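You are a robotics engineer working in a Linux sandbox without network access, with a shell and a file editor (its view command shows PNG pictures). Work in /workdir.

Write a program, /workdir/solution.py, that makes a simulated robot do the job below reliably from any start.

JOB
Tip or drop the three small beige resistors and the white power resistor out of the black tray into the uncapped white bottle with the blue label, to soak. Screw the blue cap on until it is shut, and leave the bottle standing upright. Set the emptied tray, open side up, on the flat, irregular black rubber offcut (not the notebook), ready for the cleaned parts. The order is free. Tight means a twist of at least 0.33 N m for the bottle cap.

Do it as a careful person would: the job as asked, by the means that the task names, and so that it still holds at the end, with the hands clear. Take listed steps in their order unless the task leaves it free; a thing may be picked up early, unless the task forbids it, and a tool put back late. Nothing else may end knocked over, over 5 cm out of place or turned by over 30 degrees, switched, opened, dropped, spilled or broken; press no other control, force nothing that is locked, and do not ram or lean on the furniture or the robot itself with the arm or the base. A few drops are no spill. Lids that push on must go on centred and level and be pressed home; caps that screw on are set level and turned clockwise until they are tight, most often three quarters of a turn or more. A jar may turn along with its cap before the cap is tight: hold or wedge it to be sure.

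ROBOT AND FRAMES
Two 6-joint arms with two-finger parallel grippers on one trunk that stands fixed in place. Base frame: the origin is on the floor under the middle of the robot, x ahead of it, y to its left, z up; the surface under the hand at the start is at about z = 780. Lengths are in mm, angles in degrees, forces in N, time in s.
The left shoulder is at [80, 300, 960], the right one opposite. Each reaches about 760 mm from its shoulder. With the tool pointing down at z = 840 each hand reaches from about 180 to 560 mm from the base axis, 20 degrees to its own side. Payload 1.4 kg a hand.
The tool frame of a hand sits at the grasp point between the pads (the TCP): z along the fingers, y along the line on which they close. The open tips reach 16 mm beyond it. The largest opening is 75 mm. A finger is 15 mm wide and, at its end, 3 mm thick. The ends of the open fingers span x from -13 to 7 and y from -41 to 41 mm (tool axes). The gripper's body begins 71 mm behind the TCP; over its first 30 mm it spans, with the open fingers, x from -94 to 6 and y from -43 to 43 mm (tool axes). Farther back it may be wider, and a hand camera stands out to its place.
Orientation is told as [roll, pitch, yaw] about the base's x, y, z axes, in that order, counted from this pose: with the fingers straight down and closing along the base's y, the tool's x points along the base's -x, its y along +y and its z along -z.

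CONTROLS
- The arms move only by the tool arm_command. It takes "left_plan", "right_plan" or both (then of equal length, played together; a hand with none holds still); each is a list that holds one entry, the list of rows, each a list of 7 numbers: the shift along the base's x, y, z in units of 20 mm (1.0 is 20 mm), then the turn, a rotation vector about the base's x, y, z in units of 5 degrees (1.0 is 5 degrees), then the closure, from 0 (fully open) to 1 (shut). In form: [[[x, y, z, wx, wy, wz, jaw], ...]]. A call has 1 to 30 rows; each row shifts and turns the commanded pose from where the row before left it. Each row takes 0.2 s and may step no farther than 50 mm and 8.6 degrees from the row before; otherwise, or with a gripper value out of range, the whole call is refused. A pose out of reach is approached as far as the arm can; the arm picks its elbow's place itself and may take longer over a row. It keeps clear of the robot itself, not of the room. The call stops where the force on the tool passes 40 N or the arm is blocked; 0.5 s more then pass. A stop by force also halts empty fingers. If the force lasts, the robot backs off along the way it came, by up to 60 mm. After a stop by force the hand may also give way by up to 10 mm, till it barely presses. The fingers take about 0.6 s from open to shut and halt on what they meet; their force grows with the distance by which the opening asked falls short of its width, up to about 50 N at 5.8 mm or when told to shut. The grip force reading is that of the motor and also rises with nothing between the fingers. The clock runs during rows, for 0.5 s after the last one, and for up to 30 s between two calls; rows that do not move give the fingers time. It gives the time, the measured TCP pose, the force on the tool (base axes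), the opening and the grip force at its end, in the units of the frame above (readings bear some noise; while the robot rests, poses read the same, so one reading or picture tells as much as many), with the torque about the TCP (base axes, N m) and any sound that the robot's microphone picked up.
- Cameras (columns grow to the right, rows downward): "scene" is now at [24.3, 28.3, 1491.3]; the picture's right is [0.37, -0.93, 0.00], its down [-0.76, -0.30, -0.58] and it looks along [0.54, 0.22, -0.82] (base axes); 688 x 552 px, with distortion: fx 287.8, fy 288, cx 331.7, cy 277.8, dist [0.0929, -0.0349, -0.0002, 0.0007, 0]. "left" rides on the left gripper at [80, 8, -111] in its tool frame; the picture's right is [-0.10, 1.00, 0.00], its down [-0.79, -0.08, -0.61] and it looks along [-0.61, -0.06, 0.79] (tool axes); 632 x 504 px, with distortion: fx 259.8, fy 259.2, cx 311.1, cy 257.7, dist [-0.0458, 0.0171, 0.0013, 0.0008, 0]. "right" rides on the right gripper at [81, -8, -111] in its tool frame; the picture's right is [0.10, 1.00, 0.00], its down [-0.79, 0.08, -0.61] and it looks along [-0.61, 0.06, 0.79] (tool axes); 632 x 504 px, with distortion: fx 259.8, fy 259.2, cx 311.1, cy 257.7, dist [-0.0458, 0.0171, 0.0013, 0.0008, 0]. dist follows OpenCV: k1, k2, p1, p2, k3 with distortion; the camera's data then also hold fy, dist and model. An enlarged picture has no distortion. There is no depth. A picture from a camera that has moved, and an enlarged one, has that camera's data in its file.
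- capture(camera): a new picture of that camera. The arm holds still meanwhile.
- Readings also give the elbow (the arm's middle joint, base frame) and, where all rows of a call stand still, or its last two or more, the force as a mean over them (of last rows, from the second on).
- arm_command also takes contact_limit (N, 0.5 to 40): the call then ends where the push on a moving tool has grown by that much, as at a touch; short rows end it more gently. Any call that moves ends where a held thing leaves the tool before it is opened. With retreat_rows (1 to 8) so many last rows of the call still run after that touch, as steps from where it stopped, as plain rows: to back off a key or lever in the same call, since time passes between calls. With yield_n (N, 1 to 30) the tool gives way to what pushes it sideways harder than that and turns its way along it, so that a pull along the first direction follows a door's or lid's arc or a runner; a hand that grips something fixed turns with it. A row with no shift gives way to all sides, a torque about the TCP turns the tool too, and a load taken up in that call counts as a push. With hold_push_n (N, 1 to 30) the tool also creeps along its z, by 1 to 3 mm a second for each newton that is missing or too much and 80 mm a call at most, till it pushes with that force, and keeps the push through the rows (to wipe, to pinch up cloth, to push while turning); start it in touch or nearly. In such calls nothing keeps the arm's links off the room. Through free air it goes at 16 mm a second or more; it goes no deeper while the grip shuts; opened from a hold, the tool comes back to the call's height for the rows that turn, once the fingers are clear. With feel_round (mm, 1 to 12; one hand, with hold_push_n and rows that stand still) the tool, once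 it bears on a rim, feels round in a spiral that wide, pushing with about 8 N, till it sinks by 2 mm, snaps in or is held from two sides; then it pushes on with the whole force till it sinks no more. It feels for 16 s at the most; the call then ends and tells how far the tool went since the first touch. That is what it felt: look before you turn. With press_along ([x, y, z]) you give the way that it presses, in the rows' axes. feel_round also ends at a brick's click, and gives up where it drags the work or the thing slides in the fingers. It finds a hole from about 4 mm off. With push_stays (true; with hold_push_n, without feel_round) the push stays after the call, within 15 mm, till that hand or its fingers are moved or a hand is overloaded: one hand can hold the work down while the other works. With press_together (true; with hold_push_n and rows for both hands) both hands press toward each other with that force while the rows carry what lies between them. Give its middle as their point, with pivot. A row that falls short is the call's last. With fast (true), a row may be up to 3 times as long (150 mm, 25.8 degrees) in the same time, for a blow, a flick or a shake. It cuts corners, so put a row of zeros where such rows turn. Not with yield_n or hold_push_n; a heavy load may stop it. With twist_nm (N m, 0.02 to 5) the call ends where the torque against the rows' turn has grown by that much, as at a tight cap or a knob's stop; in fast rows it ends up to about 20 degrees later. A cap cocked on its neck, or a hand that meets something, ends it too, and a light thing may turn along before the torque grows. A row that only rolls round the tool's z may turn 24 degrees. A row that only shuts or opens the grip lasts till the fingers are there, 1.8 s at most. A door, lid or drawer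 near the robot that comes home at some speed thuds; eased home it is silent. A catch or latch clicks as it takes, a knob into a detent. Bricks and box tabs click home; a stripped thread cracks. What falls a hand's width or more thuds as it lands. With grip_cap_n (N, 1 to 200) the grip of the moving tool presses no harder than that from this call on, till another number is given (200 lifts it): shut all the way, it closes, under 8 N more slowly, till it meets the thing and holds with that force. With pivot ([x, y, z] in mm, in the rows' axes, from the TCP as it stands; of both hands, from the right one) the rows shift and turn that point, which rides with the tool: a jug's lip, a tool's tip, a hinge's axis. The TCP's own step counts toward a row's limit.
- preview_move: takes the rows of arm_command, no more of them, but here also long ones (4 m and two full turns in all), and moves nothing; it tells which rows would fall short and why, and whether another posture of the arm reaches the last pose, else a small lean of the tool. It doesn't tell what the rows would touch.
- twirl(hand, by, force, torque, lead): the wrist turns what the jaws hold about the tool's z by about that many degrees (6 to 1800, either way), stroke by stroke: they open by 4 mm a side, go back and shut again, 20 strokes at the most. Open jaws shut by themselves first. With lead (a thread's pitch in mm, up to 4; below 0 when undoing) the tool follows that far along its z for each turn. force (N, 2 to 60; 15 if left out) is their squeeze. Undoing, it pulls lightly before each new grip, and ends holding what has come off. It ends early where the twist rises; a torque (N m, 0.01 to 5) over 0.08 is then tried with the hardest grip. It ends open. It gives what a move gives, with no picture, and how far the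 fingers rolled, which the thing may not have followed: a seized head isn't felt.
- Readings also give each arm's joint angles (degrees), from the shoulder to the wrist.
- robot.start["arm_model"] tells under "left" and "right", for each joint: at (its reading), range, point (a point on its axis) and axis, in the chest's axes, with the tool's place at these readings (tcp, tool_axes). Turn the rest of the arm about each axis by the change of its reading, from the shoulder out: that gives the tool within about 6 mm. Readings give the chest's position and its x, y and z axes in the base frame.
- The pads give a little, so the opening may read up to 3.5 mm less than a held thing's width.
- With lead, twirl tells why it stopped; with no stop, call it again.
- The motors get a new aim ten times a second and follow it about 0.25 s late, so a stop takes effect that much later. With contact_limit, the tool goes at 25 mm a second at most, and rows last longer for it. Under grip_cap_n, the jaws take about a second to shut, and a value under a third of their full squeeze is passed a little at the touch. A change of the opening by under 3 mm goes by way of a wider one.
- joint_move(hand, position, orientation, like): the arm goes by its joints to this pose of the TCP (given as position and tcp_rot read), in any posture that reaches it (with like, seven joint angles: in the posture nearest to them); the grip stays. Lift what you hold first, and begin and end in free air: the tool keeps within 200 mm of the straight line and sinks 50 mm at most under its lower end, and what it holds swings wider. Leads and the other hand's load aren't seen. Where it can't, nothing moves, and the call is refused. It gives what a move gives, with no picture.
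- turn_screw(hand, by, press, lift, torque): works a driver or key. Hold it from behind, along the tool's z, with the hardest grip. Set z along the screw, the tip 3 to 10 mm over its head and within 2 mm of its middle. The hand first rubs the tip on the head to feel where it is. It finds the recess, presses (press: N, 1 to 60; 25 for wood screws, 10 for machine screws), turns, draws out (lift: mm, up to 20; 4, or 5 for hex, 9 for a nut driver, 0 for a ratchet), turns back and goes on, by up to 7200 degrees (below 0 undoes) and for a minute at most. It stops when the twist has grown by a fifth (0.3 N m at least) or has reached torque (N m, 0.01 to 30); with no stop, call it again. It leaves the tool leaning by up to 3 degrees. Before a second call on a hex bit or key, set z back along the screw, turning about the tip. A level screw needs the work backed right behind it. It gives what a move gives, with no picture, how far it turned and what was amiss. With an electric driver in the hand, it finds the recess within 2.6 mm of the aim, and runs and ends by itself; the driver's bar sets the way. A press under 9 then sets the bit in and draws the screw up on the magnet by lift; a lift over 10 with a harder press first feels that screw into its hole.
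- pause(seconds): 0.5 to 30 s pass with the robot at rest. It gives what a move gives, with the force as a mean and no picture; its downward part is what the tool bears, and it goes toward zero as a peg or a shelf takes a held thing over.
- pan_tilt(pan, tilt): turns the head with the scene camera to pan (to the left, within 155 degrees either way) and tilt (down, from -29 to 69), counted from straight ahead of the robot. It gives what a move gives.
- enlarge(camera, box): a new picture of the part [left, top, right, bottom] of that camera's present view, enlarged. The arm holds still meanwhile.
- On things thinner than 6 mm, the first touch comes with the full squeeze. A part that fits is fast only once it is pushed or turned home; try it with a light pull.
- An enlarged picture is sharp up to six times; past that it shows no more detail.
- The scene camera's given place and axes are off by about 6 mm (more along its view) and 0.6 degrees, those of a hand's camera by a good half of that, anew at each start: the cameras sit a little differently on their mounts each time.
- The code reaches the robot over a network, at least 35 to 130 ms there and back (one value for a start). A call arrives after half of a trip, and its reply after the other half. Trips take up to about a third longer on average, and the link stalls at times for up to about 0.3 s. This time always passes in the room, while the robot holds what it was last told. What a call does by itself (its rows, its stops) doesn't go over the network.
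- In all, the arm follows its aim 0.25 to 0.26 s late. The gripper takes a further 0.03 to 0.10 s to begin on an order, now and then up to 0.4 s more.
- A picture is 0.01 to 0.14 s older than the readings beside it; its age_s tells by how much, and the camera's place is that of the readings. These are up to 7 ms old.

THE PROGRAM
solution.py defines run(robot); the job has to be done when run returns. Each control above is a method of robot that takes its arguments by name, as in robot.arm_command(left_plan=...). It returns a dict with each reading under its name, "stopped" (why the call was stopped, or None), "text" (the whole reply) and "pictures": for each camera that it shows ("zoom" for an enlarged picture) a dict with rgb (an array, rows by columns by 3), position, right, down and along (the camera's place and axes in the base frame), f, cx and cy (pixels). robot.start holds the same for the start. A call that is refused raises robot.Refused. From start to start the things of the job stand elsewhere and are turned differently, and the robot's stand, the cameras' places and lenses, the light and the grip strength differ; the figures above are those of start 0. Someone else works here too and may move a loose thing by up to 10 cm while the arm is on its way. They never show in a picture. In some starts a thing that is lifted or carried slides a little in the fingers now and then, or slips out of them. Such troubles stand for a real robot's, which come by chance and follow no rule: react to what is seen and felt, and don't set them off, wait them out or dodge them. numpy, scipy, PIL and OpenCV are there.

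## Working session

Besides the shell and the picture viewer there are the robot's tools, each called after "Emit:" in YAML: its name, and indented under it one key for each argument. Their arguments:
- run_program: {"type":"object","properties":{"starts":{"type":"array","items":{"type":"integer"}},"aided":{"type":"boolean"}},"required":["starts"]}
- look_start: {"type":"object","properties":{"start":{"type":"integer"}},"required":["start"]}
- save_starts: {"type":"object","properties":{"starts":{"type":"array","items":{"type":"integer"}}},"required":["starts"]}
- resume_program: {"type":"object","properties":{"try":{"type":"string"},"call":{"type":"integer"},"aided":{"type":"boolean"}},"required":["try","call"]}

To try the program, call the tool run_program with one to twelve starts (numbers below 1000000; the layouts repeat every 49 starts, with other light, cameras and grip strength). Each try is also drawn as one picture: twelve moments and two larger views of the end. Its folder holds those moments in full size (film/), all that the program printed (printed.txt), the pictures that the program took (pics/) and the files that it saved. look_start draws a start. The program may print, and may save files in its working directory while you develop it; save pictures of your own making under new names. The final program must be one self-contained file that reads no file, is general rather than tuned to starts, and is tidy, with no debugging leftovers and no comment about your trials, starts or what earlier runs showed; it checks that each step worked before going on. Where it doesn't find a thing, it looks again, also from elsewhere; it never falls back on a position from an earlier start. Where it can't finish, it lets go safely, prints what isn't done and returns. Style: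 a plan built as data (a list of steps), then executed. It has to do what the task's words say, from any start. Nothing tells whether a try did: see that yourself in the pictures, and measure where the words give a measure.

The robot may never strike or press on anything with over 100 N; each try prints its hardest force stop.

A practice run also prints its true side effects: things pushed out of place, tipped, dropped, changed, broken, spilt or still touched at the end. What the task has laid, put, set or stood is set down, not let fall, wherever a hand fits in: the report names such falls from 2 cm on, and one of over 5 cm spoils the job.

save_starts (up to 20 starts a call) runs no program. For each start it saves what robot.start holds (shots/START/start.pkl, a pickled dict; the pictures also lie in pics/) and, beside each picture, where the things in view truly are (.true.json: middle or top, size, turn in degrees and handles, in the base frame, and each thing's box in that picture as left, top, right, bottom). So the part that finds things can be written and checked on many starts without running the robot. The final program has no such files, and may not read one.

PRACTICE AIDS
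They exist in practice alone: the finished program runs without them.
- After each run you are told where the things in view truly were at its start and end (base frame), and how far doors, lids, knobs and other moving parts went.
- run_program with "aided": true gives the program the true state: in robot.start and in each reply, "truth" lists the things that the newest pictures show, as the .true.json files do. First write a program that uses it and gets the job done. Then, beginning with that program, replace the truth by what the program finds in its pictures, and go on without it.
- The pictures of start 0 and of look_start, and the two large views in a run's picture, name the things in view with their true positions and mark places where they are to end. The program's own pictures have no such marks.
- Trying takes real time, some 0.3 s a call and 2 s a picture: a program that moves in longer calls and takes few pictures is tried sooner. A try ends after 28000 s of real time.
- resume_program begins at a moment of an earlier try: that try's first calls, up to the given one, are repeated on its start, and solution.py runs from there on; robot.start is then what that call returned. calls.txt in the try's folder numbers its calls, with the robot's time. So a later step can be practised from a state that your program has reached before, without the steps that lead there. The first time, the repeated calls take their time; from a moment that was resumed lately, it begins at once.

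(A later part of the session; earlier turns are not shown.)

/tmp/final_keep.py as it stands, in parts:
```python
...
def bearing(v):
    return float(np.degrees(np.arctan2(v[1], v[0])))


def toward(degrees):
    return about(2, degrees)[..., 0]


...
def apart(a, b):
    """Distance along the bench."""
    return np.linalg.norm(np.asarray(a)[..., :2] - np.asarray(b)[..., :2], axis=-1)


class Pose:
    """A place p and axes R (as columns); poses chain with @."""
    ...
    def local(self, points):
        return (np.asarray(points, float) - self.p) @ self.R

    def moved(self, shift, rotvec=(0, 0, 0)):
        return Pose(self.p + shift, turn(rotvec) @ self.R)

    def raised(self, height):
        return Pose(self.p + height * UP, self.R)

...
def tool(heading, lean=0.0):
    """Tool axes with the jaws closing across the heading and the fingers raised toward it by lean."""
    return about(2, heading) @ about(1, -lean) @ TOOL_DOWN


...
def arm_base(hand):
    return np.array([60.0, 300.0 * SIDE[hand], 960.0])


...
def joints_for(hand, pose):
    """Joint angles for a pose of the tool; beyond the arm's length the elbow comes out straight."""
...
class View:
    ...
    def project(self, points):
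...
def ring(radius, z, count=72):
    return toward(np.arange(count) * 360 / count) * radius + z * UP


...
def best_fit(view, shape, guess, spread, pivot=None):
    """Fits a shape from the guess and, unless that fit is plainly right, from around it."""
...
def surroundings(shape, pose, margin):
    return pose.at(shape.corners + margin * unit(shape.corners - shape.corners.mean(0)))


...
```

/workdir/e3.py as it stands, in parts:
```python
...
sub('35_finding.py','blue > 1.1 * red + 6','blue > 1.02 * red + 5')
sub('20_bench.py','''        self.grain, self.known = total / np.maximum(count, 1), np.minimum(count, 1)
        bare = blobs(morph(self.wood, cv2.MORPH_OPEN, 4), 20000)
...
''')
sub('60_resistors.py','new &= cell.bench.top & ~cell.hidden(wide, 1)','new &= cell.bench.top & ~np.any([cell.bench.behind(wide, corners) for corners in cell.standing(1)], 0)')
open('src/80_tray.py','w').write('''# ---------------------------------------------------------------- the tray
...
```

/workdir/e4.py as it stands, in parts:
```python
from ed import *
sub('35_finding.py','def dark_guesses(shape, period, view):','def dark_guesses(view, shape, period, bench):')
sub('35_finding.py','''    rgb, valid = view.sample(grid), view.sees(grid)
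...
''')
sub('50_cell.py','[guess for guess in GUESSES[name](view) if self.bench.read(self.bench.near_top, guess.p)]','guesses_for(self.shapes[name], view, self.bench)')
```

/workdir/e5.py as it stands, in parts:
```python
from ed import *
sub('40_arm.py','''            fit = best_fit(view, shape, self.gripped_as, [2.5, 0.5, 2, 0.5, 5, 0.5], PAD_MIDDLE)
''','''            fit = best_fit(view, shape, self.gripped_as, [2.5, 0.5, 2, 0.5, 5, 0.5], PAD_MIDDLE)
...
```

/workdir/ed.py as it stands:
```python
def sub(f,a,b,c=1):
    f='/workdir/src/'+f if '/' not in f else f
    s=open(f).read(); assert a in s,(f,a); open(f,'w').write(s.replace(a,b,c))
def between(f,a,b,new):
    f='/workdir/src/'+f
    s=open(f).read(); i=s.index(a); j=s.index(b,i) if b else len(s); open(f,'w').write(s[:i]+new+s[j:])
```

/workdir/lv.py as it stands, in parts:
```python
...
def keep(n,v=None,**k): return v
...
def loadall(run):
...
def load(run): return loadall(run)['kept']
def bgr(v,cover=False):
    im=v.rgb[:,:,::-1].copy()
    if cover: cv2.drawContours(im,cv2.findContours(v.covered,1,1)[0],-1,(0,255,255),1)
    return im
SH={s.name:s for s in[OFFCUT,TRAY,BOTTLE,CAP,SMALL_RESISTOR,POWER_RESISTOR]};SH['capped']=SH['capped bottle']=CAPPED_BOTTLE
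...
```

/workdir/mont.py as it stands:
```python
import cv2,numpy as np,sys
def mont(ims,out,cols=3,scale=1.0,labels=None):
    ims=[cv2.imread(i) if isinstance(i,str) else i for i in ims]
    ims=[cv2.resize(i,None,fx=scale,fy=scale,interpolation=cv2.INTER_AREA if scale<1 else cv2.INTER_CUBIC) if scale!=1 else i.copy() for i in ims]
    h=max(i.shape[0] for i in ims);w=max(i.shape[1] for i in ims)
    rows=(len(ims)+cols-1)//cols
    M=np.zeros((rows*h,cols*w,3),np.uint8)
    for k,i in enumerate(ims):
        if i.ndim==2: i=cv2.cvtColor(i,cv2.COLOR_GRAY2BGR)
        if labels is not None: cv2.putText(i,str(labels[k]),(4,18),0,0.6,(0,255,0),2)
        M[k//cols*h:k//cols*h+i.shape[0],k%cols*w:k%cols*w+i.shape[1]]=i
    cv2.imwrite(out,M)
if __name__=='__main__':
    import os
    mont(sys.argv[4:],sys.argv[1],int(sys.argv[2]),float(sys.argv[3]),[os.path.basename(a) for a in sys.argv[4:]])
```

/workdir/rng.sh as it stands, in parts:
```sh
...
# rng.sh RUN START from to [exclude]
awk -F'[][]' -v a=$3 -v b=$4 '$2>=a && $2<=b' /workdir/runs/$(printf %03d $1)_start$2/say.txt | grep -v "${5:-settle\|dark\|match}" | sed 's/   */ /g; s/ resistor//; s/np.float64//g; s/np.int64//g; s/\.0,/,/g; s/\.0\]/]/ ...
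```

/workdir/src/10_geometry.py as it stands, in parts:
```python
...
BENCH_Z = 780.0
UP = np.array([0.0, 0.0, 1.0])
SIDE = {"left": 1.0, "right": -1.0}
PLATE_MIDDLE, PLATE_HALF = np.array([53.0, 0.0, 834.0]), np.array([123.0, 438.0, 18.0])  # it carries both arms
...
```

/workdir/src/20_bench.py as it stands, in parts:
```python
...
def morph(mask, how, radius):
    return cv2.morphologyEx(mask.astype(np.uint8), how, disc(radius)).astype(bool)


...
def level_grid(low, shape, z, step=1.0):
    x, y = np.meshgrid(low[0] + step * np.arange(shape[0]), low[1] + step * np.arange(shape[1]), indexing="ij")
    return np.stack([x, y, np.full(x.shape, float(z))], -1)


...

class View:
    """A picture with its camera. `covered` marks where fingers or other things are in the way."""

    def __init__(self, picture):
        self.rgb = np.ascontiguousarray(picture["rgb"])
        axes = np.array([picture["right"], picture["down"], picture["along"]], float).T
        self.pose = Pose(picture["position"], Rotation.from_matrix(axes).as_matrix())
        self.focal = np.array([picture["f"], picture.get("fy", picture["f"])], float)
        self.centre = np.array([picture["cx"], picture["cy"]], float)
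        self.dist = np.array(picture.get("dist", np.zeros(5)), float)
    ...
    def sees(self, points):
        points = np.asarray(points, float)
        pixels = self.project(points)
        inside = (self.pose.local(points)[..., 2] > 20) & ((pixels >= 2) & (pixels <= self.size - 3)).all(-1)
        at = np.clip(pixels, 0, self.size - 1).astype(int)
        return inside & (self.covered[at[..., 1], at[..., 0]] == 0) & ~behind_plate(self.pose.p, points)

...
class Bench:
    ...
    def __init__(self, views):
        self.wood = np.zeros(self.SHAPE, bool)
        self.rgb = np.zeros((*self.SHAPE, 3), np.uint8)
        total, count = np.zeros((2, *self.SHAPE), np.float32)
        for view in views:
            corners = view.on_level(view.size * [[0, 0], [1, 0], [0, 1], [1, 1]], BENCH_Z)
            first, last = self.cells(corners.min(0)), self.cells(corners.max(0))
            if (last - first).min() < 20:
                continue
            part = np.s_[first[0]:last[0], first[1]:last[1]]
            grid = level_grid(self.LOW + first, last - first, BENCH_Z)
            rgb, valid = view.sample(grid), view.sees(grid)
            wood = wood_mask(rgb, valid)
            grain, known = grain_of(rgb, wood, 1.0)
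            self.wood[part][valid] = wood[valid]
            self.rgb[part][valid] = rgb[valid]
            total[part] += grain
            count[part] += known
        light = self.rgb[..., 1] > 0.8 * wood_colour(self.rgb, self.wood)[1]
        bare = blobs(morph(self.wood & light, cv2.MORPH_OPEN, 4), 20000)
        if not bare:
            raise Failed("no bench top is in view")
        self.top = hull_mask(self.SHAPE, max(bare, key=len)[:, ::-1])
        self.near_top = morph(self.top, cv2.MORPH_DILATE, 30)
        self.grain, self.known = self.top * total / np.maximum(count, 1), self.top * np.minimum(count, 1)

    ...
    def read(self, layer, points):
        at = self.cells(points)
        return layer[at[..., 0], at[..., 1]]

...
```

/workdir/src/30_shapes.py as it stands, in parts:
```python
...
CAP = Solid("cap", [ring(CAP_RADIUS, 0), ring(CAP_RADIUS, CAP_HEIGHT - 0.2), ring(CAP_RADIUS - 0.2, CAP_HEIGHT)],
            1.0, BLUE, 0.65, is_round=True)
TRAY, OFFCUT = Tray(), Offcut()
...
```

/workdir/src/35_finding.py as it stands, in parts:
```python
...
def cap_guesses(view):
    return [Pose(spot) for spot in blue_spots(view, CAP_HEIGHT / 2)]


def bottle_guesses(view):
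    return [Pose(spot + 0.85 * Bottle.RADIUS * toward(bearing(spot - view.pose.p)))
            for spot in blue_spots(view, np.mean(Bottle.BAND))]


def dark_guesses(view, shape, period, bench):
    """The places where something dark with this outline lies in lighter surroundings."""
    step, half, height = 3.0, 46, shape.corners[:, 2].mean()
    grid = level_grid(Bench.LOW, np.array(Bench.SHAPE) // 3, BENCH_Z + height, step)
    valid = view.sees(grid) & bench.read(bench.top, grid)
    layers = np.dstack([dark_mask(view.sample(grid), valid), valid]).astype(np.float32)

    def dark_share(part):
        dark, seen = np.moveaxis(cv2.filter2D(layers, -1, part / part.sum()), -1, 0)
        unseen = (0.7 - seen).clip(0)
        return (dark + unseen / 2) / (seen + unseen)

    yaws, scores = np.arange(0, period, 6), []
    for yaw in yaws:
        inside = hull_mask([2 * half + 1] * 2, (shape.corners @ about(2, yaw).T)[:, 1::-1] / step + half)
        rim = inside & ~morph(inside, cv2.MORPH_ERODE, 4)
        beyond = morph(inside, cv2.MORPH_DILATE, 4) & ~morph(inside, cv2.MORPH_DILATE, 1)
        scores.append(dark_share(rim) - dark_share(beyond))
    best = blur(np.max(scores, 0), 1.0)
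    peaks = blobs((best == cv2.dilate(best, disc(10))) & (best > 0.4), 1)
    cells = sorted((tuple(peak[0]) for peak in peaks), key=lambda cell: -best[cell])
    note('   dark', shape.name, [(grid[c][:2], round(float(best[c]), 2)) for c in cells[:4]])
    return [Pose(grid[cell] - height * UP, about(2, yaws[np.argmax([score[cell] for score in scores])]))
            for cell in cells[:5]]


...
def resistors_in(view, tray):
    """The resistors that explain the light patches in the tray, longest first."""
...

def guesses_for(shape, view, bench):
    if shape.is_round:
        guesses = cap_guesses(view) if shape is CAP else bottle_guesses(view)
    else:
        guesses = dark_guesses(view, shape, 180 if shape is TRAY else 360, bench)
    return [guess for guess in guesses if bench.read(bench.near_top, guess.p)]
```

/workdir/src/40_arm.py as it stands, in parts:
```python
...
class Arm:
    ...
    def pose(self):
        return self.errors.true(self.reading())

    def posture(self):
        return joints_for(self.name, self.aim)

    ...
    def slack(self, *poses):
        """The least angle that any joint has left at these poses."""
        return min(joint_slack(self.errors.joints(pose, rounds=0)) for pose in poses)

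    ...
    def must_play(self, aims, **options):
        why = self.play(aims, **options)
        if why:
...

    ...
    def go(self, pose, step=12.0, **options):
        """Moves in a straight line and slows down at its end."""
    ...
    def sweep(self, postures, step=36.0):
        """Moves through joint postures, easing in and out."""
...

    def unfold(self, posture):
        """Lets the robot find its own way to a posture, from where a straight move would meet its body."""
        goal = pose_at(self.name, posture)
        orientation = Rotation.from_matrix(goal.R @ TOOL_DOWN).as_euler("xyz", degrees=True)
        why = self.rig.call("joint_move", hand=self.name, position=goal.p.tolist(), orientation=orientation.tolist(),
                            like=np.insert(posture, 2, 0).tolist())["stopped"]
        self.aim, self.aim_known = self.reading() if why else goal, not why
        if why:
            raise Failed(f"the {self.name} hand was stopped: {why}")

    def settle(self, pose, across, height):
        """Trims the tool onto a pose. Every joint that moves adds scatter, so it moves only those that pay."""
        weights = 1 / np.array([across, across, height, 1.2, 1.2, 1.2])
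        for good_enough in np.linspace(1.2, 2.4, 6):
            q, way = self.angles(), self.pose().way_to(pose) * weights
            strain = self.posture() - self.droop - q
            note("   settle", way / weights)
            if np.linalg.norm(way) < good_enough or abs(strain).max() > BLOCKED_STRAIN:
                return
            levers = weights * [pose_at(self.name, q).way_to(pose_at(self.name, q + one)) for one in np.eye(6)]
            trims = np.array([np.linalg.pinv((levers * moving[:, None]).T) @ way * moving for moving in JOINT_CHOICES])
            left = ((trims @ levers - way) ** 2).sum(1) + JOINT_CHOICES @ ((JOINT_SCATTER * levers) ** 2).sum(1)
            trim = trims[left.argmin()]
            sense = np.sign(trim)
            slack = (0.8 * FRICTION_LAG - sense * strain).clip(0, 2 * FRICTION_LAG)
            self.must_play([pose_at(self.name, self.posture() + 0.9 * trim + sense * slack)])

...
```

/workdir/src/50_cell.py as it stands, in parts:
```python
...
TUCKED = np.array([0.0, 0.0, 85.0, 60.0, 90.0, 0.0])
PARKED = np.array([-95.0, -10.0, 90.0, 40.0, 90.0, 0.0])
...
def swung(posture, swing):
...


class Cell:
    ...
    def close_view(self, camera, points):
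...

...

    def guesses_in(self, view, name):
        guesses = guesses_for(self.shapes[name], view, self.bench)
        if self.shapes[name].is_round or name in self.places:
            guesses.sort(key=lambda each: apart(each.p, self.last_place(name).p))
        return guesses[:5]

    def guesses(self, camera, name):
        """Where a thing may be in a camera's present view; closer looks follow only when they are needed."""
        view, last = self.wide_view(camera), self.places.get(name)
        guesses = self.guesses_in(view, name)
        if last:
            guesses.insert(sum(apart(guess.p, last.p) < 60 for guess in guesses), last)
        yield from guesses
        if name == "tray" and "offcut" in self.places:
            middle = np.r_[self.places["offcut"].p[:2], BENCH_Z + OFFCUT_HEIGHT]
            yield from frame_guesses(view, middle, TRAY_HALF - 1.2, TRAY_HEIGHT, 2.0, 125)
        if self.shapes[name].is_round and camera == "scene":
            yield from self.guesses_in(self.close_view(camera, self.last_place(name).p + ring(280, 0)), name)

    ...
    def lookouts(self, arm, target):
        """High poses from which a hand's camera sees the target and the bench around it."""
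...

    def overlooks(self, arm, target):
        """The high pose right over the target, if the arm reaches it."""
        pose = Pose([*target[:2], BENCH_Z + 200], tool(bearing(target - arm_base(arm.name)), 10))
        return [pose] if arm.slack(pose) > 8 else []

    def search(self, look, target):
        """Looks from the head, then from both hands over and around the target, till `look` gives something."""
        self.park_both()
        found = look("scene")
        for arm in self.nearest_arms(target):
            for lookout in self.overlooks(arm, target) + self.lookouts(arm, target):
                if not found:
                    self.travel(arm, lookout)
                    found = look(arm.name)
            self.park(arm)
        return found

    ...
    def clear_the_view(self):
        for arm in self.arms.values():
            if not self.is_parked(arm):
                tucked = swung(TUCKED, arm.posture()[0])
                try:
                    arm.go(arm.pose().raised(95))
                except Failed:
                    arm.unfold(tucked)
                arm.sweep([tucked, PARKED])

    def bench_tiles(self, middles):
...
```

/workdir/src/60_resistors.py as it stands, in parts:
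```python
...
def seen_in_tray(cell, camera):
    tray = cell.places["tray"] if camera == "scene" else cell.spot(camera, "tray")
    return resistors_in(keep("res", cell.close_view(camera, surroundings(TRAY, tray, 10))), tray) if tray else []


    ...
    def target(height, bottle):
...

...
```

```bash
cd /workdir && ls runs/*/log.pkl | wc -l && cat > /tmp/he.py <<'E'
import sys; sys.path.insert(0,'/workdir')
from lv import *
from multiprocessing import Pool
def f(d):
    r=d.split('/')[-2]; key=f"{int(r[:3])}.{r.split('start')[1]}"
    try: L=load(key)
    except Exception as e: return None
    out=[key]
    for name in ('tray','offcut','bottle'):
        c=[l for l in L if l['name']==name and l.get('camera')=='scene' and l['support']>SH[name].least_support and l['call']>45]
        if not c: out.append(None); continue
        l=c[0]; fit=best_fit(l['view'],SH[name],l['fit'],[12,12,20,.4,.4,0 if name=='bottle' else 5])
        out.append((round(fit.pose.p[2]-780,1),round(fit.support,2)))
    return out
if __name__=='__main__':
    ds=sorted(glob.glob('/workdir/runs/*/log.pkl'))[-45:]
    for o in Pool(4).imap(f,ds): print(o)
E
timeout 550 python /tmp/he.py | sed 's/np.float64//g'
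```

```text
138
['23.161', ((0.3), (0.99)), ((0.3), (0.92)), ((7.5), (0.95))]
['23.166', ((0.5), (0.89)), ((0.4), (0.92)), ((5.1), (0.91))]
['23.173', ((0.1), (0.86)), ((0.5), (0.93)), ((10.3), (0.97))]
['23.177', ((-0.1), (0.94)), ((0.9), (0.92)), ((6.9), (0.85))]
['23.178', ((-0.1), (0.87)), ((1.4), (0.93)), ((8.3), (0.92))]
['23.181', ((0.3), (0.87)), ((2.3), (0.92)), ((11.8), (0.9))]
['24.198', ((-0.0), (0.93)), ((2.2), (0.92)), ((13.5), (0.98))]
['24.203', ((0.0), (0.91)), ((1.6), (0.92)), ((7.9), (0.9))]
['24.205', ((0.1), (0.96)), ((1.4), (0.92)), ((11.6), (0.99))]
['24.206', ((0.1), (0.93)), ((1.9), (0.92)), ((8.9), (0.91))]
['24.207', ((0.2), (0.85)), ((0.8), (0.93)), ((9.1), (0.98))]
['24.210', ((0.4), (0.95)), ((1.7), (0.93)), ((10.2), (0.93))]
['24.211', ((-0.1), (0.99)), ((0.8), (0.93)), ((7.6), (0.98))]
['24.212', ((0.4), (1.0)), ((-0.6), (0.94)), ((4.7), (0.97))]
['24.213', ((-1.0), (0.96)), ((1.1), (0.92)), ((6.8), (0.93))]
['24.217', ((-0.3), (0.97)), ((3.5), (0.92)), ((12.5), (0.97))]
['24.226', ((0.2), (0.95)), ((0.3), (0.92)), ((5.8), (0.89))]
['24.228', ((-0.4), (0.97)), ((0.5), (0.94)), ((6.6), (0.97))]
['25.205', ((0.1), (0.97)), ((1.3), (0.92)), ((11.4), (0.99))]
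['25.207', ((0.0), (0.83)), ((0.8), (0.93)), ((9.1), (0.98))]
['25.217', ((0.0), (0.94)), ((3.7), (0.92)), ((12.6), (0.96))]
['25.246', ((0.2), (1.0)), ((2.8), (0.92)), ((11.4), (0.9))]
['25.249', ((-0.5), (0.88)), ((-1.7), (0.92)), ((2.6), (0.88))]
['25.250', ((-0.1), (0.97)), ((1.1), (0.91)), ((6.7), (0.91))]
['25.251', ((-0.2), (0.9)), ((1.6), (0.93)), ((10.3), (0.98))]
['25.262', ((-0.4), (0.97)), ((3.3), (0.91)), ((12.3), (0.93))]
['25.265', ((-0.5), (0.72)), ((-2.2), (0.94)), ((1.5), (0.97))]
['25.268', ((-0.6), (0.98)), ((1.0), (0.94)), ((8.2), (0.97))]
['25.272', ((0.2), (0.86)), ((-1.2), (0.92)), ((6.2), (0.98))]
['25.283', ((-0.0), (0.95)), ((-1.2), (0.94)), ((6.3), (0.99))]
['26.265', ((0.0), (0.72)), ((-1.8), (0.94)), ((1.8), (0.97))]
['26.268', ((-0.3), (0.99)), ((1.1), (0.94)), ((8.3), (0.98))]
['26.314', ((-0.1), (0.87)), ((2.5), (0.94)), ((13.6), (0.93))]
['26.317', ((-0.4), (0.98)), ((1.8), (0.92)), ((9.0), (0.97))]
['26.363', ((0.3), (0.77)), ((2.0), (0.93)), ((10.9), (0.96))]
['26.366', ((-0.6), (0.98)), ((1.3), (0.93)), ((8.9), (0.98))]
['27.265', ((-0.9), (0.74)), ((-1.9), (0.94)), ((1.7), (0.97))]
['27.314', ((0.1), (0.86)), ((2.6), (0.93)), ((13.4), (0.92))]
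['27.363', ((0.4), (0.76)), ((1.9), (0.93)), ((10.5), (0.95))]
['27.366', ((-0.5), (0.98)), ((1.4), (0.93)), ((9.1), (0.98))]
['27.412', ((-0.5), (0.84)), ((-1.2), (0.92)), ((0.8), (0.95))]
['27.415', ((-1.1), (0.99)), ((0.2), (0.93)), ((5.9), (0.98))]
['33.142', None, None, None]
['33.44', None, None, None]
['33.93', None, None, None]
```

```bash
cd /workdir && python - <<'E'
from lv import *
L=load('33.93')
ims=[]
for l in L:
    if l['name']=='wide' and l['call'] in (63,57):
        v=l['view']; im=bgr(v)
        im=(255*(im/255.)**0.6).astype(np.uint8)
        for a,b in [((1,-1,1),(1,1,1)),((1,-1,-1),(1,1,-1)),((1,-1,1),(-1,-1,1)),((1,-1,-1),(-1,-1,-1)),((1,-1,1),(1,-1,-1))]:
            pts=np.linspace(PLATE_MIDDLE+PLATE_HALF*a,PLATE_MIDDLE+PLATE_HALF*b,30)
            for p in v.project(pts): cv2.circle(im,tuple(np.rint(p.clip(-9999,9999)).astype(int).tolist()),1,(0,0,255),-1)
        ims.append(im)
cv2.imwrite('v/a.png',np.hstack(ims))
E
```

```text
(no output)
```

View /workdir/v/a.png

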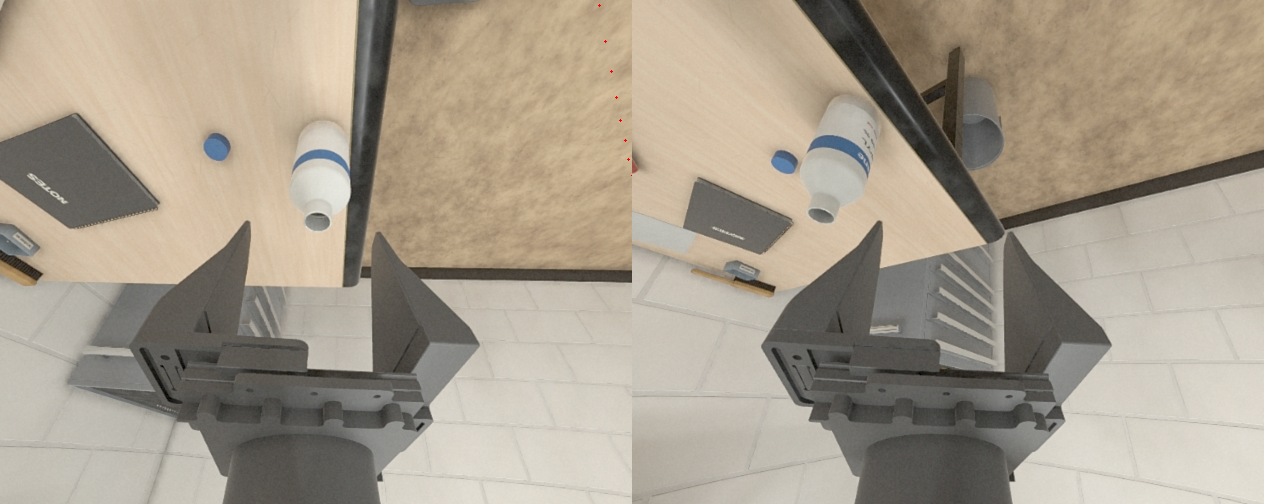

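```bash
cd /workdir && python - <<'E'
from ed import *
between('40_arm.py','    def unfold(self, posture):','    def settle(self','''    def lift_off(self, height):
        """Raises the hand; an arm that is folded against the robot's body has to reach out first."""
        try:
            self.go(self.pose().raised(height))
        except Failed:
            out = toward(bearing(self.aim.p - arm_base(self.name)))
            self.must_play([self.aim.moved(far * out + high * UP) for far, high in [(25, 0), (55, 10), (80, 30)]])
            self.go(self.pose().raised(height))

''')
sub('50_cell.py','''                tucked = swung(TUCKED, arm.posture()[0])
                try:
                    arm.go(arm.pose().raised(95))
                except Failed:
                    arm.unfold(tucked)
                arm.sweep([tucked, PARKED])
''','''                arm.lift_off(95)
                arm.sweep([swung(TUCKED, arm.posture()[0]), PARKED])
''')
sub('20_bench.py','''class View:
''','''def behind_arms(points, margin=0.0):
    """Whether the parked arms hide these points of the bench from the head."""
    return (points[..., 0] < 175 + margin) & (abs(points[..., 1]) > 440 - margin)


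class View:
''')
sub('20_bench.py','''        self.near_top = morph(self.top, cv2.MORPH_DILATE, 30)
''','''        off_top = cv2.distanceTransform(np.uint8(~self.top), cv2.DIST_L2, 5)
        self.near_top = off_top <= 30
        self.blind = behind_arms(level_grid(self.LOW, self.SHAPE, BENCH_Z), 60) & (off_top < 200)
''')
sub('35_finding.py','def dark_guesses(view, shape, period, bench):','def dark_guesses(view, shape, period, bench, ground):')
sub('35_finding.py','valid = view.sees(grid) & bench.read(bench.top, grid)','valid = view.sees(grid) & bench.read(ground, grid)')
between('35_finding.py','def guesses_for(',None,'''def guesses_for(shape, view, bench, from_hand):
    blind = bench.blind & from_hand
    if shape.is_round:
        guesses = cap_guesses(view) if shape is CAP else bottle_guesses(view)
    else:
        guesses = dark_guesses(view, shape, 180 if shape is TRAY else 360, bench, bench.top | blind)
    return [guess for guess in guesses if bench.read(bench.near_top | blind, guess.p)]


''')
sub('50_cell.py','''    def guesses_in(self, view, name):
        guesses = guesses_for(self.shapes[name], view, self.bench)''','''    def guesses_in(self, view, name, camera):
        guesses = guesses_for(self.shapes[name], view, self.bench, from_hand=camera != "scene")''')
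sub('50_cell.py','guesses = self.guesses_in(view, name)','guesses = self.guesses_in(view, name, camera)')
sub('50_cell.py','ring(280, 0)), name)','ring(280, 0)), name, camera)')
between('50_cell.py','    def overlooks(self','    def search(self','''    def vantage_points(self, arm, target):
        """The lookouts, with poses right over the target and over the bench that the head can't see behind the arm."""
        base, aside = arm_base(arm.name), 72 * SIDE[arm.name]
        above = Pose([*target[:2], BENCH_Z + 200], tool(bearing(target - base), 10))
        poses = [above] * bool(arm.slack(above) > 8 and apart(target, base) > 200) + self.lookouts(arm, target)
        corner = Pose(base + 250 * toward(aside) + 20 * UP, tool(aside))
        if self.bench.read(self.bench.blind, corner.p):
            poses.insert(0 if behind_arms(target) else len(poses), corner)
        return poses

''')
sub('50_cell.py','self.overlooks(arm, target) + self.lookouts(arm, target):','self.vantage_points(arm, target):')
sub('60_resistors.py','''    return resistors_in(keep("res", cell.close_view(camera, surroundings(TRAY, tray, 10))), tray) if tray else []
''','''    if not tray or (camera == "scene" and behind_arms(tray.p)):
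        return []
    return resistors_in(keep("res", cell.close_view(camera, surroundings(TRAY, tray, 10))), tray)
''')
E
./b.sh; grep -n "overlooks\|guesses_for\|guesses_in" src/*.py; python - <<'E'
from lv import *
b=arm_base('right'); p=Pose(b+250*toward(-72)+20*UP,tool(-72)); print(p, joints_for('right',p))
E
```

```text
src/35_finding.py:119:def guesses_for(shape, view, bench, from_hand):
src/50_cell.py:148:    def guesses_in(self, view, name, camera):
src/50_cell.py:149:        guesses = guesses_for(self.shapes[name], view, self.bench, from_hand=camera != "scene")
src/50_cell.py:157:        guesses = self.guesses_in(view, name, camera)
src/50_cell.py:165:            yield from self.guesses_in(self.close_view(camera, self.last_place(name).p + ring(280, 0)), name, camera)
<[ 137.3 -537.8  980. ] x[-0.31, 0.95, 0.0] z[0.0, 0.0, -1.0]> [-72.     4.73  99.67  75.6   90.     0.  ]
```

Emit:
run_program:
  starts: [44,93,142,191]
  aided: true

```text
start 44: the program ran to its end; ended at 1404 s after 1104 calls; force stops 0; side effects: none; picture: runs/034_start44/film.png
truly, at the start (base frame, mm): alcohol bottle middle [423.0, -49.0, 852.0], turned 163.0 degrees; antistatic rubber offcut middle [277.0, -295.0, 781.0], turned -135.0 degrees; empty antistatic bag middle [299.0, -337.0, 784.0], turned -97.0 degrees; marker pen middle [540.0, -372.0, 789.0], turned -17.0 degrees; nine volt battery middle [310.0, -623.0, 804.0], turned -147.0 degrees; bottle cap middle [516.0, -148.0, 787.0], turned -135.0 degrees; cross screwdriver middle [452.0, -581.0, 795.0], turned -73.0 degrees; pliers middle [531.0, -492.0, 788.0], turned -27.0 degrees; blackened fuse middle [156.0, -721.0, 783.0], turned -35.0 degrees; lithium cell middle [399.0, -728.0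, 794.0], turned -131.0 degrees
truly, at the end (base frame, mm): alcohol bottle middle [424.0, -50.0, 852.0], turned 163.0 degrees; small resistor middle [433.0, -49.0, 788.0], turned -145.0 degrees; power resistor middle [421.0, -49.0, 801.0], turned 73.0 degrees; screw tray middle [275.0, -281.0, 793.0], turned -135.0 degrees; antistatic rubber offcut middle [277.0, -295.0, 781.0], turned -135.0 degrees; circuit board middle [198.0, -820.0, 787.0], turned -141.0 degrees; black test probe middle [-151.0, -830.0, 790.0], turned -132.0 degrees; red test probe middle [-171.0, -850.0, 790.0], turned -132.0 degrees; nine volt battery middle [310.0, -623.0, 804.0], turned -147.0 degrees
truly, parts that move: spray button slides from 0 (shut) to 6 (open) mm: -0 at the start, -0 to -0 on the way, -0 at the end
Trying to drop the resistors into the bottle: the tray is no longer seen where it was.
Trying to drop the resistors into the bottle: the tray is no longer seen where it was.
Trying to drop the resistors into the bottle: the tray is no longer seen where it was.
Trying to drop the resistors into the bottle: the small resistor is not seen between the fingers.
Trying to drop the resistors into the bottle: the small resistor is no longer seen where it was.
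Trying to drop the resistors into the bottle: the small resistor is not seen between the fingers.
Trying to drop the resistors into the bottle: the small resistor is no longer seen where it was.
Trying to drop the resistors into the bottle: the small resistor is not seen between the fingers.
Trying to drop the resistors into the bottle: the fingers shut to 2.0 mm instead of holding the small resistor.
Trying to drop the resistors into the bottle: the small resistor is not seen between the fingers.
Trying to drop the resistors into the bottle: the small resistor is not seen between the fingers.
Done. Both hands felt a twist of at least 0.51 N m on the cap.

start 93: the program ran to its end; ended at 825 s after 649 calls; force stops 0; side effects: none; picture: runs/034_start93/film.png
truly, at the start (base frame, mm): alcohol bottle middle [423.0, -49.0, 852.0], turned 163.0 degrees; antistatic rubber offcut middle [277.0, -295.0, 781.0], turned -135.0 degrees; empty antistatic bag middle [299.0, -337.0, 784.0], turned -97.0 degrees; marker pen middle [540.0, -372.0, 789.0], turned -17.0 degrees; nine volt battery middle [310.0, -623.0, 804.0], turned -147.0 degrees; bottle cap middle [516.0, -148.0, 787.0], turned -135.0 degrees; cross screwdriver middle [452.0, -581.0, 795.0], turned -73.0 degrees; pliers middle [531.0, -492.0, 788.0], turned -27.0 degrees; blackened fuse middle [156.0, -721.0, 783.0], turned -35.0 degrees; lithium cell middle [399.0, -728.0, 794.0], turned -131.0 degrees
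truly, at the end (base frame, mm): alcohol bottle middle [419.0, -52.0, 852.0], turned 162.0 degrees; small resistor middle [421.0, -62.0, 788.0], turned -147.0 degrees; power resistor middle [414.0, -48.0, 807.0], turned -177.0 degrees; screw tray middle [277.0, -280.0, 793.0], turned -137.0 degrees; antistatic rubber offcut middle [277.0, -295.0, 781.0], turned -135.0 degrees; black test probe middle [-151.0, -830.0, 790.0], turned -132.0 degrees; red test probe middle [-171.0, -850.0, 790.0], turned -132.0 degrees; nine volt battery middle [310.0, -623.0, 804.0], turned -147.0 degrees
truly, parts that move: spray button slides from 0 (shut) to 6 (open) mm: -0 at the start, -0 to -0 on the way, -0 at the end
Trying to drop the resistors into the bottle: the small resistor is no longer seen where it was.
Done. Both hands felt a twist of at least 0.52 N m on the cap.

start 142: the program ran to its end; ended at 949 s after 706 calls; force stops 0; side effects: none; picture: runs/034_start142/film.png
truly, at the start (base frame, mm): alcohol bottle middle [423.0, -49.0, 852.0], turned 163.0 degrees; antistatic rubber offcut middle [277.0, -295.0, 781.0], turned -135.0 degrees; empty antistatic bag middle [299.0, -337.0, 784.0], turned -97.0 degrees; marker pen middle [540.0, -372.0, 789.0], turned -17.0 degrees; nine volt battery middle [310.0, -623.0, 804.0], turned -147.0 degrees; bottle cap middle [516.0, -148.0, 787.0], turned -135.0 degrees; cross screwdriver middle [452.0, -581.0, 795.0], turned -73.0 degrees; pliers middle [531.0, -492.0, 788.0], turned -27.0 degrees; blackened fuse middle [156.0, -721.0, 783.0], turned -35.0 degrees; lithium cell middle [399.0, -728.0, 794.0], turned -131.0 degrees
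truly, at the end (base frame, mm): alcohol bottle middle [417.0, -55.0, 852.0], turned 162.0 degrees; small resistor middle [434.0, -59.0, 788.0], turned -108.0 degrees; power resistor middle [404.0, -54.0, 813.0], turned 175.0 degrees; screw tray middle [275.0, -278.0, 793.0], turned -135.0 degrees; antistatic rubber offcut middle [277.0, -295.0, 781.0], turned -135.0 degrees; circuit board middle [198.0, -820.0, 787.0], turned -141.0 degrees; black test probe middle [-151.0, -830.0, 790.0], turned -132.0 degrees; red test probe middle [-171.0, -850.0, 790.0], turned -132.0 degrees; nine volt battery middle [310.0, -623.0, 804.0], turned -147.0 degrees
truly, parts that move: spray button slides from 0 (shut) to 6 (open) mm: -0 at the start, -0 to -0 on the way, -0 at the end
Trying to drop the resistors into the bottle: the small resistor is no longer seen where it was.
Trying to set the tray on the offcut: the right hand was stopped: stopped in row 26 (right hand): the held thing left the tool; the commanded pose is now the measured one.
Done. Both hands felt a twist of at least 0.57 N m on the cap.

start 191: the program ran to its end; ended at 838 s after 661 calls; force stops 0; side effects: none; picture: runs/034_start191/film.png
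truly, at the start (base frame, mm): alcohol bottle middle [423.0, -49.0, 852.0], turned 163.0 degrees; antistatic rubber offcut middle [277.0, -295.0, 781.0], turned -135.0 degrees; empty antistatic bag middle [299.0, -337.0, 784.0], turned -97.0 degrees; marker pen middle [540.0, -372.0, 789.0], turned -17.0 degrees; nine volt battery middle [310.0, -623.0, 804.0], turned -147.0 degrees; bottle cap middle [516.0, -148.0, 787.0], turned -135.0 degrees; cross screwdriver middle [452.0, -581.0, 795.0], turned -73.0 degrees; pliers middle [531.0, -492.0, 788.0], turned -27.0 degrees; blackened fuse middle [156.0, -721.0, 783.0], turned -35.0 degrees; lithium cell middle [399.0, -728.0, 794.0], turned -131.0 degrees
truly, at the end (base frame, mm): alcohol bottle middle [417.0, -54.0, 852.0], turned 161.0 degrees; small resistor middle [434.0, -44.0, 796.0], turned -61.0 degrees; power resistor middle [416.0, -53.0, 801.0], turned 173.0 degrees; screw tray middle [277.0, -280.0, 793.0], turned -135.0 degrees; antistatic rubber offcut middle [277.0, -295.0, 781.0], turned -135.0 degrees; black test probe middle [-151.0, -830.0, 790.0], turned -132.0 degrees; red test probe middle [-171.0, -850.0, 790.0], turned -132.0 degrees; nine volt battery middle [310.0, -623.0, 804.0], turned -147.0 degrees
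truly, parts that move: spray button slides from 0 (shut) to 6 (open) mm: -0 at the start, -0 to -0 on the way, -0 at the end
Trying to set the tray on the offcut: the right hand was stopped: stopped in row 21 (right hand): the held thing left the tool; the commanded pose is now the measured one.
Done. Both hands felt a twist of at least 0.54 N m on the cap.
```

```bash
cd /workdir && for s in 44 93 142 191; do echo == $s; grep -n "CARRY\|FAILED\|gripped\|TRUTH\|>> arm_command\|found tray" runs/034_start$s/say.txt | grep -v "bottle\|'alcohol\|twist" | cut -c1-175 | awk '!(/found tray/ && seen[substr($0, index($0,"<"), 6)]++)' | head -40; done
```

```text
== 44
2:[6]   >> arm_command None ["left hand out of reach, approached as far as the arm can: row 1 (row 1: the arm would meet the robot's body; short by 6.0 mm and 1.0 degrees)"]
4:[10]   >> arm_command None ["right hand out of reach, approached as far as the arm can: row 1 (row 1: the arm would meet the robot's body; short by 7.0 mm and 1.0 degrees)"]
80:[106] found tray <[ 139.2 -489.3  781.6] x[-0.63, 0.78, -0.0] z[-0.0, -0.0, 1.0]>
129:[146] CARRY tray right <[26.5 39.5 22. ] x[1.0, -0.0, 0.0] z[0.0, 0.0, -1.0]> <[ 259.  -489.4  782. ] x[-0.16, 0.99, 0.0] z[0.0, 0.0, 1.0]>
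134:[151] FAILED the tray is no longer seen where it was
152:[167] found tray <[ 137.5 -487.7  781.4] x[-0.63, 0.78, 0.0] z[-0.0, -0.0, 1.0]>
170:[179] CARRY tray right <[26.5 39.5 22. ] x[1.0, -0.0, 0.0] z[0.0, 0.0, -1.0]> <[ 257.7 -488.   781.6] x[-0.16, 0.99, 0.0] z[0.0, 0.0, 1.0]>
175:[184] FAILED the tray is no longer seen where it was
211:[212] CARRY tray right <[26.5 39.5 22. ] x[1.0, -0.0, 0.0] z[0.0, 0.0, -1.0]> <[ 257.7 -487.8  781.4] x[-0.16, 0.99, 0.0] z[0.0, 0.0, 1.0]>
216:[217] FAILED the tray is no longer seen where it was
254:[247] CARRY tray right <[-45.5 -39.5  22. ] x[1.0, -0.0, 0.0] z[0.0, 0.0, -1.0]> <[ 257.6 -488.2  781.2] x[-0.16, 0.99, 0.0] z[0.0, 0.0, 1.0]>
268:[260] gripped tray 2.0 56.6 [ 0.4 -0.4  0.7 -0.  -0.1  0.1]
272:[262]    TRUTH [('screw t', [139.0, -506.0, 797.0], -141.0, 7), ('cell tr', [375.0, -757.0, 788.0], -131.0, 0)]
281:[270]    TRUTH [('screw t', [260.0, -508.0, 803.0], -171.0, 5), ('cell tr', [375.0, -757.0, 788.0], -131.0, 0)]
285:[274]    TRUTH [('screw t', [258.0, -503.0, 788.0], -171.0, 0), ('empty a', [299.0, -337.0, 784.0], -97.0, 0), ('cell tr', [375.0, -757.0, 788.0], -131.0, 0)]
309:[296] found tray <[ 257.7 -485.8  781.1] x[-0.15, 0.99, 0.0] z[-0.0, -0.0, 1.0]>
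336:[316] gripped small resistor 8.1 41.0 [ 0.9 -0.5 -0.3  0.1 -0.   0.4]
421:[389] gripped power resistor 9.0 39.5 [ 0.2 -0.3 -2.4 -0.5 -1.1 -0.1]
487:[446] found tray <[ 255.8 -488.3  780.9] x[-0.16, 0.99, 0.01] z[0.0, -0.01, 1.0]>
510:[464] gripped small resistor 7.8 37.8 [ 1.1 -1.7  0.1 -0.3 -0.6 -0.4]
555:[507] found tray <[ 256.1 -487.7  780.8] x[-0.16, 0.99, 0.01] z[0.0, -0.01, 1.0]>
588:[535] gripped small resistor 10.7 33.5 [-0.5  1.2 -1.1  0.4 -0.   0.3]
591:[537] FAILED the small resistor is not seen between the fingers
636:[577] FAILED the small resistor is no longer seen where it was
692:[626] gripped small resistor 10.7 34.3 [ 0.5  0.4  0.4  0.1 -0.4  0.5]
695:[628] FAILED the small resistor is not seen between the fingers
733:[662] FAILED the small resistor is no longer seen where it was
777:[700] gripped small resistor 10.7 33.3 [-0.1 -0.3  0.3  0.3 -0.1  0. ]
780:[702] FAILED the small resistor is not seen between the fingers
827:[744] gripped small resistor 2.0 34.9 [ 0.6  2.  -1.1  0.8 -0.1  0.5]
828:[744] FAILED the fingers shut to 2.0 mm instead of holding the small resistor
871:[783] gripped small resistor 11.0 37.9 [ 0.9  0.5  0.7 -0.1 -0.5  0. ]
874:[785] FAILED the small resistor is not seen between the fingers
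926:[832] gripped small resistor 10.4 38.5 [-0.7  0.9  0.   0.  -0.   0.1]
929:[834] FAILED the small resistor is not seen between the fingers
945:[850] found tray <[ 261.  -515.7  781.6] x[-0.14, 0.99, 0.04] z[-0.0, -0.04, 1.0]>
964:[865] gripped small resistor 7.8 34.4 [-1.3  0.6 -0.8 -0.3  0.3 -0. ]
996:[894] found tray <[ 259.  -516.   781.7] x[-0.15, 0.99, 0.04] z[-0.0, -0.04, 1.0]>
1068:[940] gripped cap 29.9 34.2 [-0.4 -1.2  0.8 -0.1  0.2  0. ]
1177:[1062] found tray <[ 260.9 -515.4  782. ] x[-0.15, 0.99, 0.04] z[-0.01, -0.04, 1.0]>
== 93
2:[6]   >> arm_command None ["left hand out of reach, approached as far as the arm can: row 1 (row 1: the arm would meet the robot's body; short by 6.0 mm and 1.0 degrees)"]
4:[10]   >> arm_command None ["right hand out of reach, approached as far as the arm can: row 1 (row 1: the arm would meet the robot's body; short by 5.0 mm and 1.0 degrees)"]
81:[107] found tray <[ 124.9 -509.9  782.5] x[-0.63, 0.78, -0.0] z[-0.0, 0.0, 1.0]>
105:[128] found tray <[ 125.  -509.8  782.2] x[-0.63, 0.78, -0.0] z[-0.0, 0.0, 1.0]>
136:[151] gripped power resistor 9.0 38.1 [ 0.1  0.3 -0.2 -0.1 -0.  -0.1]
217:[220] gripped small resistor 8.2 39.5 [0.1 0.1 0.8 0.1 0.4 0. ]
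295:[288] gripped small resistor 7.9 39.1 [-0.9  1.7 -0.2  0.9  0.   0.1]
358:[345] FAILED the small resistor is no longer seen where it was
403:[383] gripped small resistor 8.0 43.2 [ 1.3 -0.2  0.1 -0.2 -0.3 -0. ]
488:[461] gripped cap 29.8 34.1 [0.3 0.3 0.4 0.1 0.4 0.2]
623:[604] CARRY tray right <[-45.5 -39.5  22. ] x[1.0, -0.0, 0.0] z[0.0, 0.0, -1.0]> <[ 266.2 -285.1  783.4] x[-0.7, 0.71, 0.0] z[0.0, 0.0, 1.0]>
639:[619] gripped tray 1.9 56.3 [ 0.1 -0.6  0.2 -0.2  0.  -0.1]
643:[621]    TRUTH [('screw t', [140.0, -507.0, 796.0], -141.0, 6), ('cell tr', [375.0, -757.0, 788.0], -131.0, 0)]
652:[629]    TRUTH [('screw t', [279.0, -283.0, 800.0], -137.0, 8)]
658:[635]    TRUTH [('screw t', [277.0, -280.0, 793.0], -137.0, 3), ('empty a', [299.0, -337.0, 784.0], -97.0, 0)]
669:[645] found tray <[ 264.  -281.7  788.9] x[-0.68, 0.73, -0.06] z[-0.02, 0.06, 1.0]>
== 142
2:[6]   >> arm_command None ["left hand out of reach, approached as far as the arm can: row 1 (row 1: the arm would meet the robot's body; short by 6.0 mm and 1.0 degrees)"]
4:[10]   >> arm_command None ["right hand out of reach, approached as far as the arm can: row 1 (row 1: the arm would meet the robot's body; short by 5.0 mm and 1.0 degrees)"]
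80:[106] found tray <[ 140.4 -498.9  778.1] x[-0.63, 0.78, 0.0] z[0.0, -0.0, 1.0]>
112:[138] found tray <[ 141.1 -499.6  777.4] x[-0.63, 0.78, 0.0] z[0.0, -0.0, 1.0]>
142:[160] gripped power resistor 9.1 36.7 [-0.5  0.2 -0.4 -0.1  0.  -0.5]
209:[218] FAILED the small resistor is no longer seen where it was
256:[256] gripped small resistor 7.9 41.8 [ 0.2  0.4 -0.1  0.1  0.1 -0. ]
332:[323] gripped small resistor 7.9 40.2 [-0.2 -0.   0.4 -0.   0.2  0.2]
418:[394] gripped small resistor 8.2 43.1 [-0.7  0.7 -0.8 -1.1 -0.5  0.3]
463:[436] found tray <[ 137.4 -495.8  777.5] x[-0.63, 0.78, 0.0] z[0.0, -0.0, 1.0]>
532:[491] gripped cap 29.8 33.7 [-4.3 -0.4 -0.3  0.5  1.2  0.2]
670:[635] CARRY tray right <[-45.5 -39.5  22. ] x[1.0, -0.0, 0.0] z[0.0, 0.0, -1.0]> <[ 275.1 -277.8  783. ] x[-0.7, 0.71, 0.0] z[0.0, 0.0, 1.0]>
687:[651] gripped tray 1.9 57.2 [-0.4 -0.6  0.4 -0.3 -0.1  0.3]
691:[653]    TRUTH [('screw t', [136.0, -502.0, 796.0], -141.0, 6), ('cell tr', [375.0, -757.0, 788.0], -131.0, 0)]
693:[655]   >> arm_command stopped in row 26 (right hand): the held thing left the tool; the commanded pose is now the measured one ['stopped in row 26 (right hand): the held 
694:[655] FAILED the right hand was stopped: stopped in row 26 (right hand): the held thing left the tool; the commanded pose is now the measured one
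705:[667] found tray <[ 229.9 -395.2  778.8] x[-0.97, 0.25, -0.03] z[-0.03, -0.0, 1.0]>
713:[671] CARRY tray right <[  2.5 -39.5  22. ] x[1.0, -0.0, 0.0] z[0.0, 0.0, -1.0]> <[ 275.1 -277.9  783. ] x[-0.7, 0.71, 0.0] z[0.0, 0.0, 1.0]>
727:[684] gripped tray 1.9 57.2 [-0.4  0.5  0.5  0.  -0.4 -0.1]
730:[685]    TRUTH [('screw t', [228.0, -398.0, 798.0], -104.0, 7), ('cell tr', [375.0, -757.0, 788.0], -131.0, 0)]
737:[691]    TRUTH [('screw t', [275.0, -278.0, 809.0], -135.0, 3)]
741:[695]    TRUTH [('screw t', [275.0, -278.0, 793.0], -135.0, 3), ('empty a', [298.0, -338.0, 784.0], -96.0, 0)]
745:[699] found tray <[ 277.1 -277.4  776.2] x[-0.7, 0.71, -0.05] z[-0.01, 0.06, 1.0]>
== 191
2:[6]   >> arm_command None ["left hand out of reach, approached as far as the arm can: row 1 (row 1: the arm would meet the robot's body; short by 6.0 mm and 1.0 degrees)"]
4:[10]   >> arm_command None ["right hand out of reach, approached as far as the arm can: row 1 (row 1: the arm would meet the robot's body; short by 7.0 mm and 1.0 degrees)"]
81:[107] found tray <[ 130.6 -512.8  780.6] x[-0.64, 0.77, 0.0] z[0.0, -0.0, 1.0]>
140:[156] gripped power resistor 9.1 37.8 [ 0.8  0.2  0.4 -0.2  0.1  0.2]
221:[225] gripped small resistor 8.0 40.3 [ 0.7 -1.5  0.8 -0.4 -0.3 -0.5]
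303:[296] gripped small resistor 8.0 36.9 [ 0.5 -0.8  1.1 -0.4 -0.2 -0.1]
387:[370] gripped small resistor 8.0 42.3 [ 0.6 -1.7  0.8 -0.3 -0.1  0.5]
475:[448] gripped cap 29.6 34.2 [ 0.1 -1.5  0.5 -0.2  0.2 -0.2]
612:[593] CARRY tray right <[-21.5 -39.5  22. ] x[1.0, -0.0, 0.0] z[0.0, 0.0, -1.0]> <[ 266.6 -287.6  782.8] x[-0.71, 0.71, 0.0] z[0.0, 0.0, 1.0]>
628:[608] gripped tray 1.9 56.9 [-0.5 -0.2  0.6  0.  -0.1 -0. ]
632:[610]    TRUTH [('screw t', [140.0, -506.0, 798.0], -141.0, 7), ('cell tr', [375.0, -757.0, 788.0], -131.0, 0)]
634:[612]   >> arm_command stopped in row 21 (right hand): the held thing left the tool; the commanded pose is now the measured one ['stopped in row 21 (right hand): the held 
635:[612] FAILED the right hand was stopped: stopped in row 21 (right hand): the held thing left the tool; the commanded pose is now the measured one
646:[624] found tray <[ 173.1 -508.   779.8] x[-0.94, 0.33, 0.0] z[-0.0, -0.0, 1.0]>
654:[628] CARRY tray right <[-21.5 -39.5  22. ] x[1.0, -0.0, 0.0] z[0.0, 0.0, -1.0]> <[ 266.6 -287.6  782.8] x[-0.71, 0.71, 0.0] z[0.0, 0.0, 1.0]>
670:[643] gripped tray 1.9 56.7 [-0.6  1.3  0.5 -0.2 -0.2 -0.1]
673:[644]    TRUTH [('screw t', [181.0, -503.0, 804.0], -110.0, 0), ('cell tr', [375.0, -757.0, 788.0], -131.0, 0)]
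680:[650]    TRUTH [('screw t', [278.0, -281.0, 808.0], -135.0, 1)]
684:[654]    TRUTH [('screw t', [277.0, -280.0, 793.0], -135.0, 3), ('empty a', [299.0, -337.0, 784.0], -97.0, 0)]
688:[657] found tray <[ 268.2 -287.5  782.1] x[-0.71, 0.7, -0.04] z[-0.0, 0.05, 1.0]>
```

```bash
cd /workdir && python - <<'E'
from lv import *
ims=[]
for run,calls in (('34.191',range(596,626)),('34.142',range(672,690))):
  D=loadall(run); L=D['kept']
  ws=[l for l in L if l['name']=='wide' and l['call'] in calls]
  print([l['call'] for l in ws])
  for l in ws[:3]:
        v=l['view']; im=bgr(v)
        im=(255*(im/255.)**0.55).astype(np.uint8)
        for a,b in [((1,-1,1),(1,1,1)),((1,-1,-1),(1,1,-1)),((1,-1,1),(-1,-1,1)),((1,-1,-1),(-1,-1,-1)),((1,-1,1),(1,-1,-1))]:
            pts=np.linspace(PLATE_MIDDLE+PLATE_HALF*a,PLATE_MIDDLE+PLATE_HALF*b,40)
            pts=pts[v.pose.local(pts)[:,2]>20]
            for p in v.project(pts): cv2.circle(im,tuple(np.rint(p.clip(-9999,9999)).astype(int).tolist()),2,(0,0,255),-1)
        cv2.putText(im,f"{run} {l['call']}",(5,490),0,.7,(0,255,0),2)
        ims.append(cv2.resize(im,(500,400)))
ims+=[ims[0]*0]*(-len(ims)%3)
cv2.imwrite('v/a.png',np.vstack([np.hstack(ims[i:i+3]) for i in range(0,len(ims),3)]))
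E
sed -n 628,648p runs/034_start191/say.txt | cut -c1-200
```

```text
[597, 602]
[675, 680, 689]
[608] gripped tray 1.9 56.9 [-0.5 -0.2  0.6  0.  -0.1 -0. ]
[609]    go [ 0.2 -1.   8.3  0.2  0.3 -0.1]
[609]    settle [ 0.2 -1.   8.3  0.2  0.3 -0.1]
[610]    settle [ 0.5 -1.   1.9 -0.1  0.1 -0.1]
[610]    TRUTH [('screw t', [140.0, -506.0, 798.0], -141.0, 7), ('cell tr', [375.0, -757.0, 788.0], -131.0, 0)]
[611]    in hand 1.9 [ 19.4 -39.7  23.4] [-2.2 -0.2  2.   0.1 -5.1 -0.1] 0.61
[612]   >> arm_command stopped in row 21 (right hand): the held thing left the tool; the commanded pose is now the measured one ['stopped in row 21 (right hand): the held thing left the tool; the comm
[612] FAILED the right hand was stopped: stopped in row 21 (right hand): the held thing left the tool; the commanded pose is now the measured one
[614]    route right 0 -11.85 [-12.4   0.   85.   60.   90.    0. ]
[616]    dark tray [(array([ 174., -508.]), 0.58), (array([ 762., -325.]), 0.54), (array([ 657., -259.]), 0.54), (array([ 666., -301.]), 0.51)]
[617]    examine scene tray [-0.9 -0.  -0.2  0.2 -0.  -1.4] 0.71
[618]    examine scene tray [ 0.7  4.2 -0.   0.  -0.  -0.3] 0.03
[619]    examine scene tray [ 1.5 -6.   0.1 -0.1 -0.1 -1.7] 0.35
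[620]    examine scene tray [-1.1 -0.9  0.2 -0.1  0.1 -1.4] 0.36
[621]    examine scene tray [ 3.4  0.9  0.1 -0.1 -0.1 -1.2] 0.35
[622]    examine scene tray [-4.3  2.3  0.2 -0.1  0.1 -1.3] 0.38
[623]    examine scene tray [ 5.7  1.5  0.4 -0.1 -0.1 -0.7] 0.16
[624]    examine scene tray [-1.8 -3.7 -0.1 -0.1 -0.1  0.7] 0.24
[624] found tray <[ 173.1 -508.   779.8] x[-0.94, 0.33, 0.0] z[-0.0, -0.0, 1.0]>
[625]    dark offcut [(array([ 264., -301.]), 0.57), (array([ 702., -307.]), 0.45), (array([ 726., -280.]), 0.44), (array([ 204., -754.]), 0.42)]
[626]    examine scene offcut [ 1.9  1.4 -0.2 -0.  -0.1 -2.9] 0.92
```

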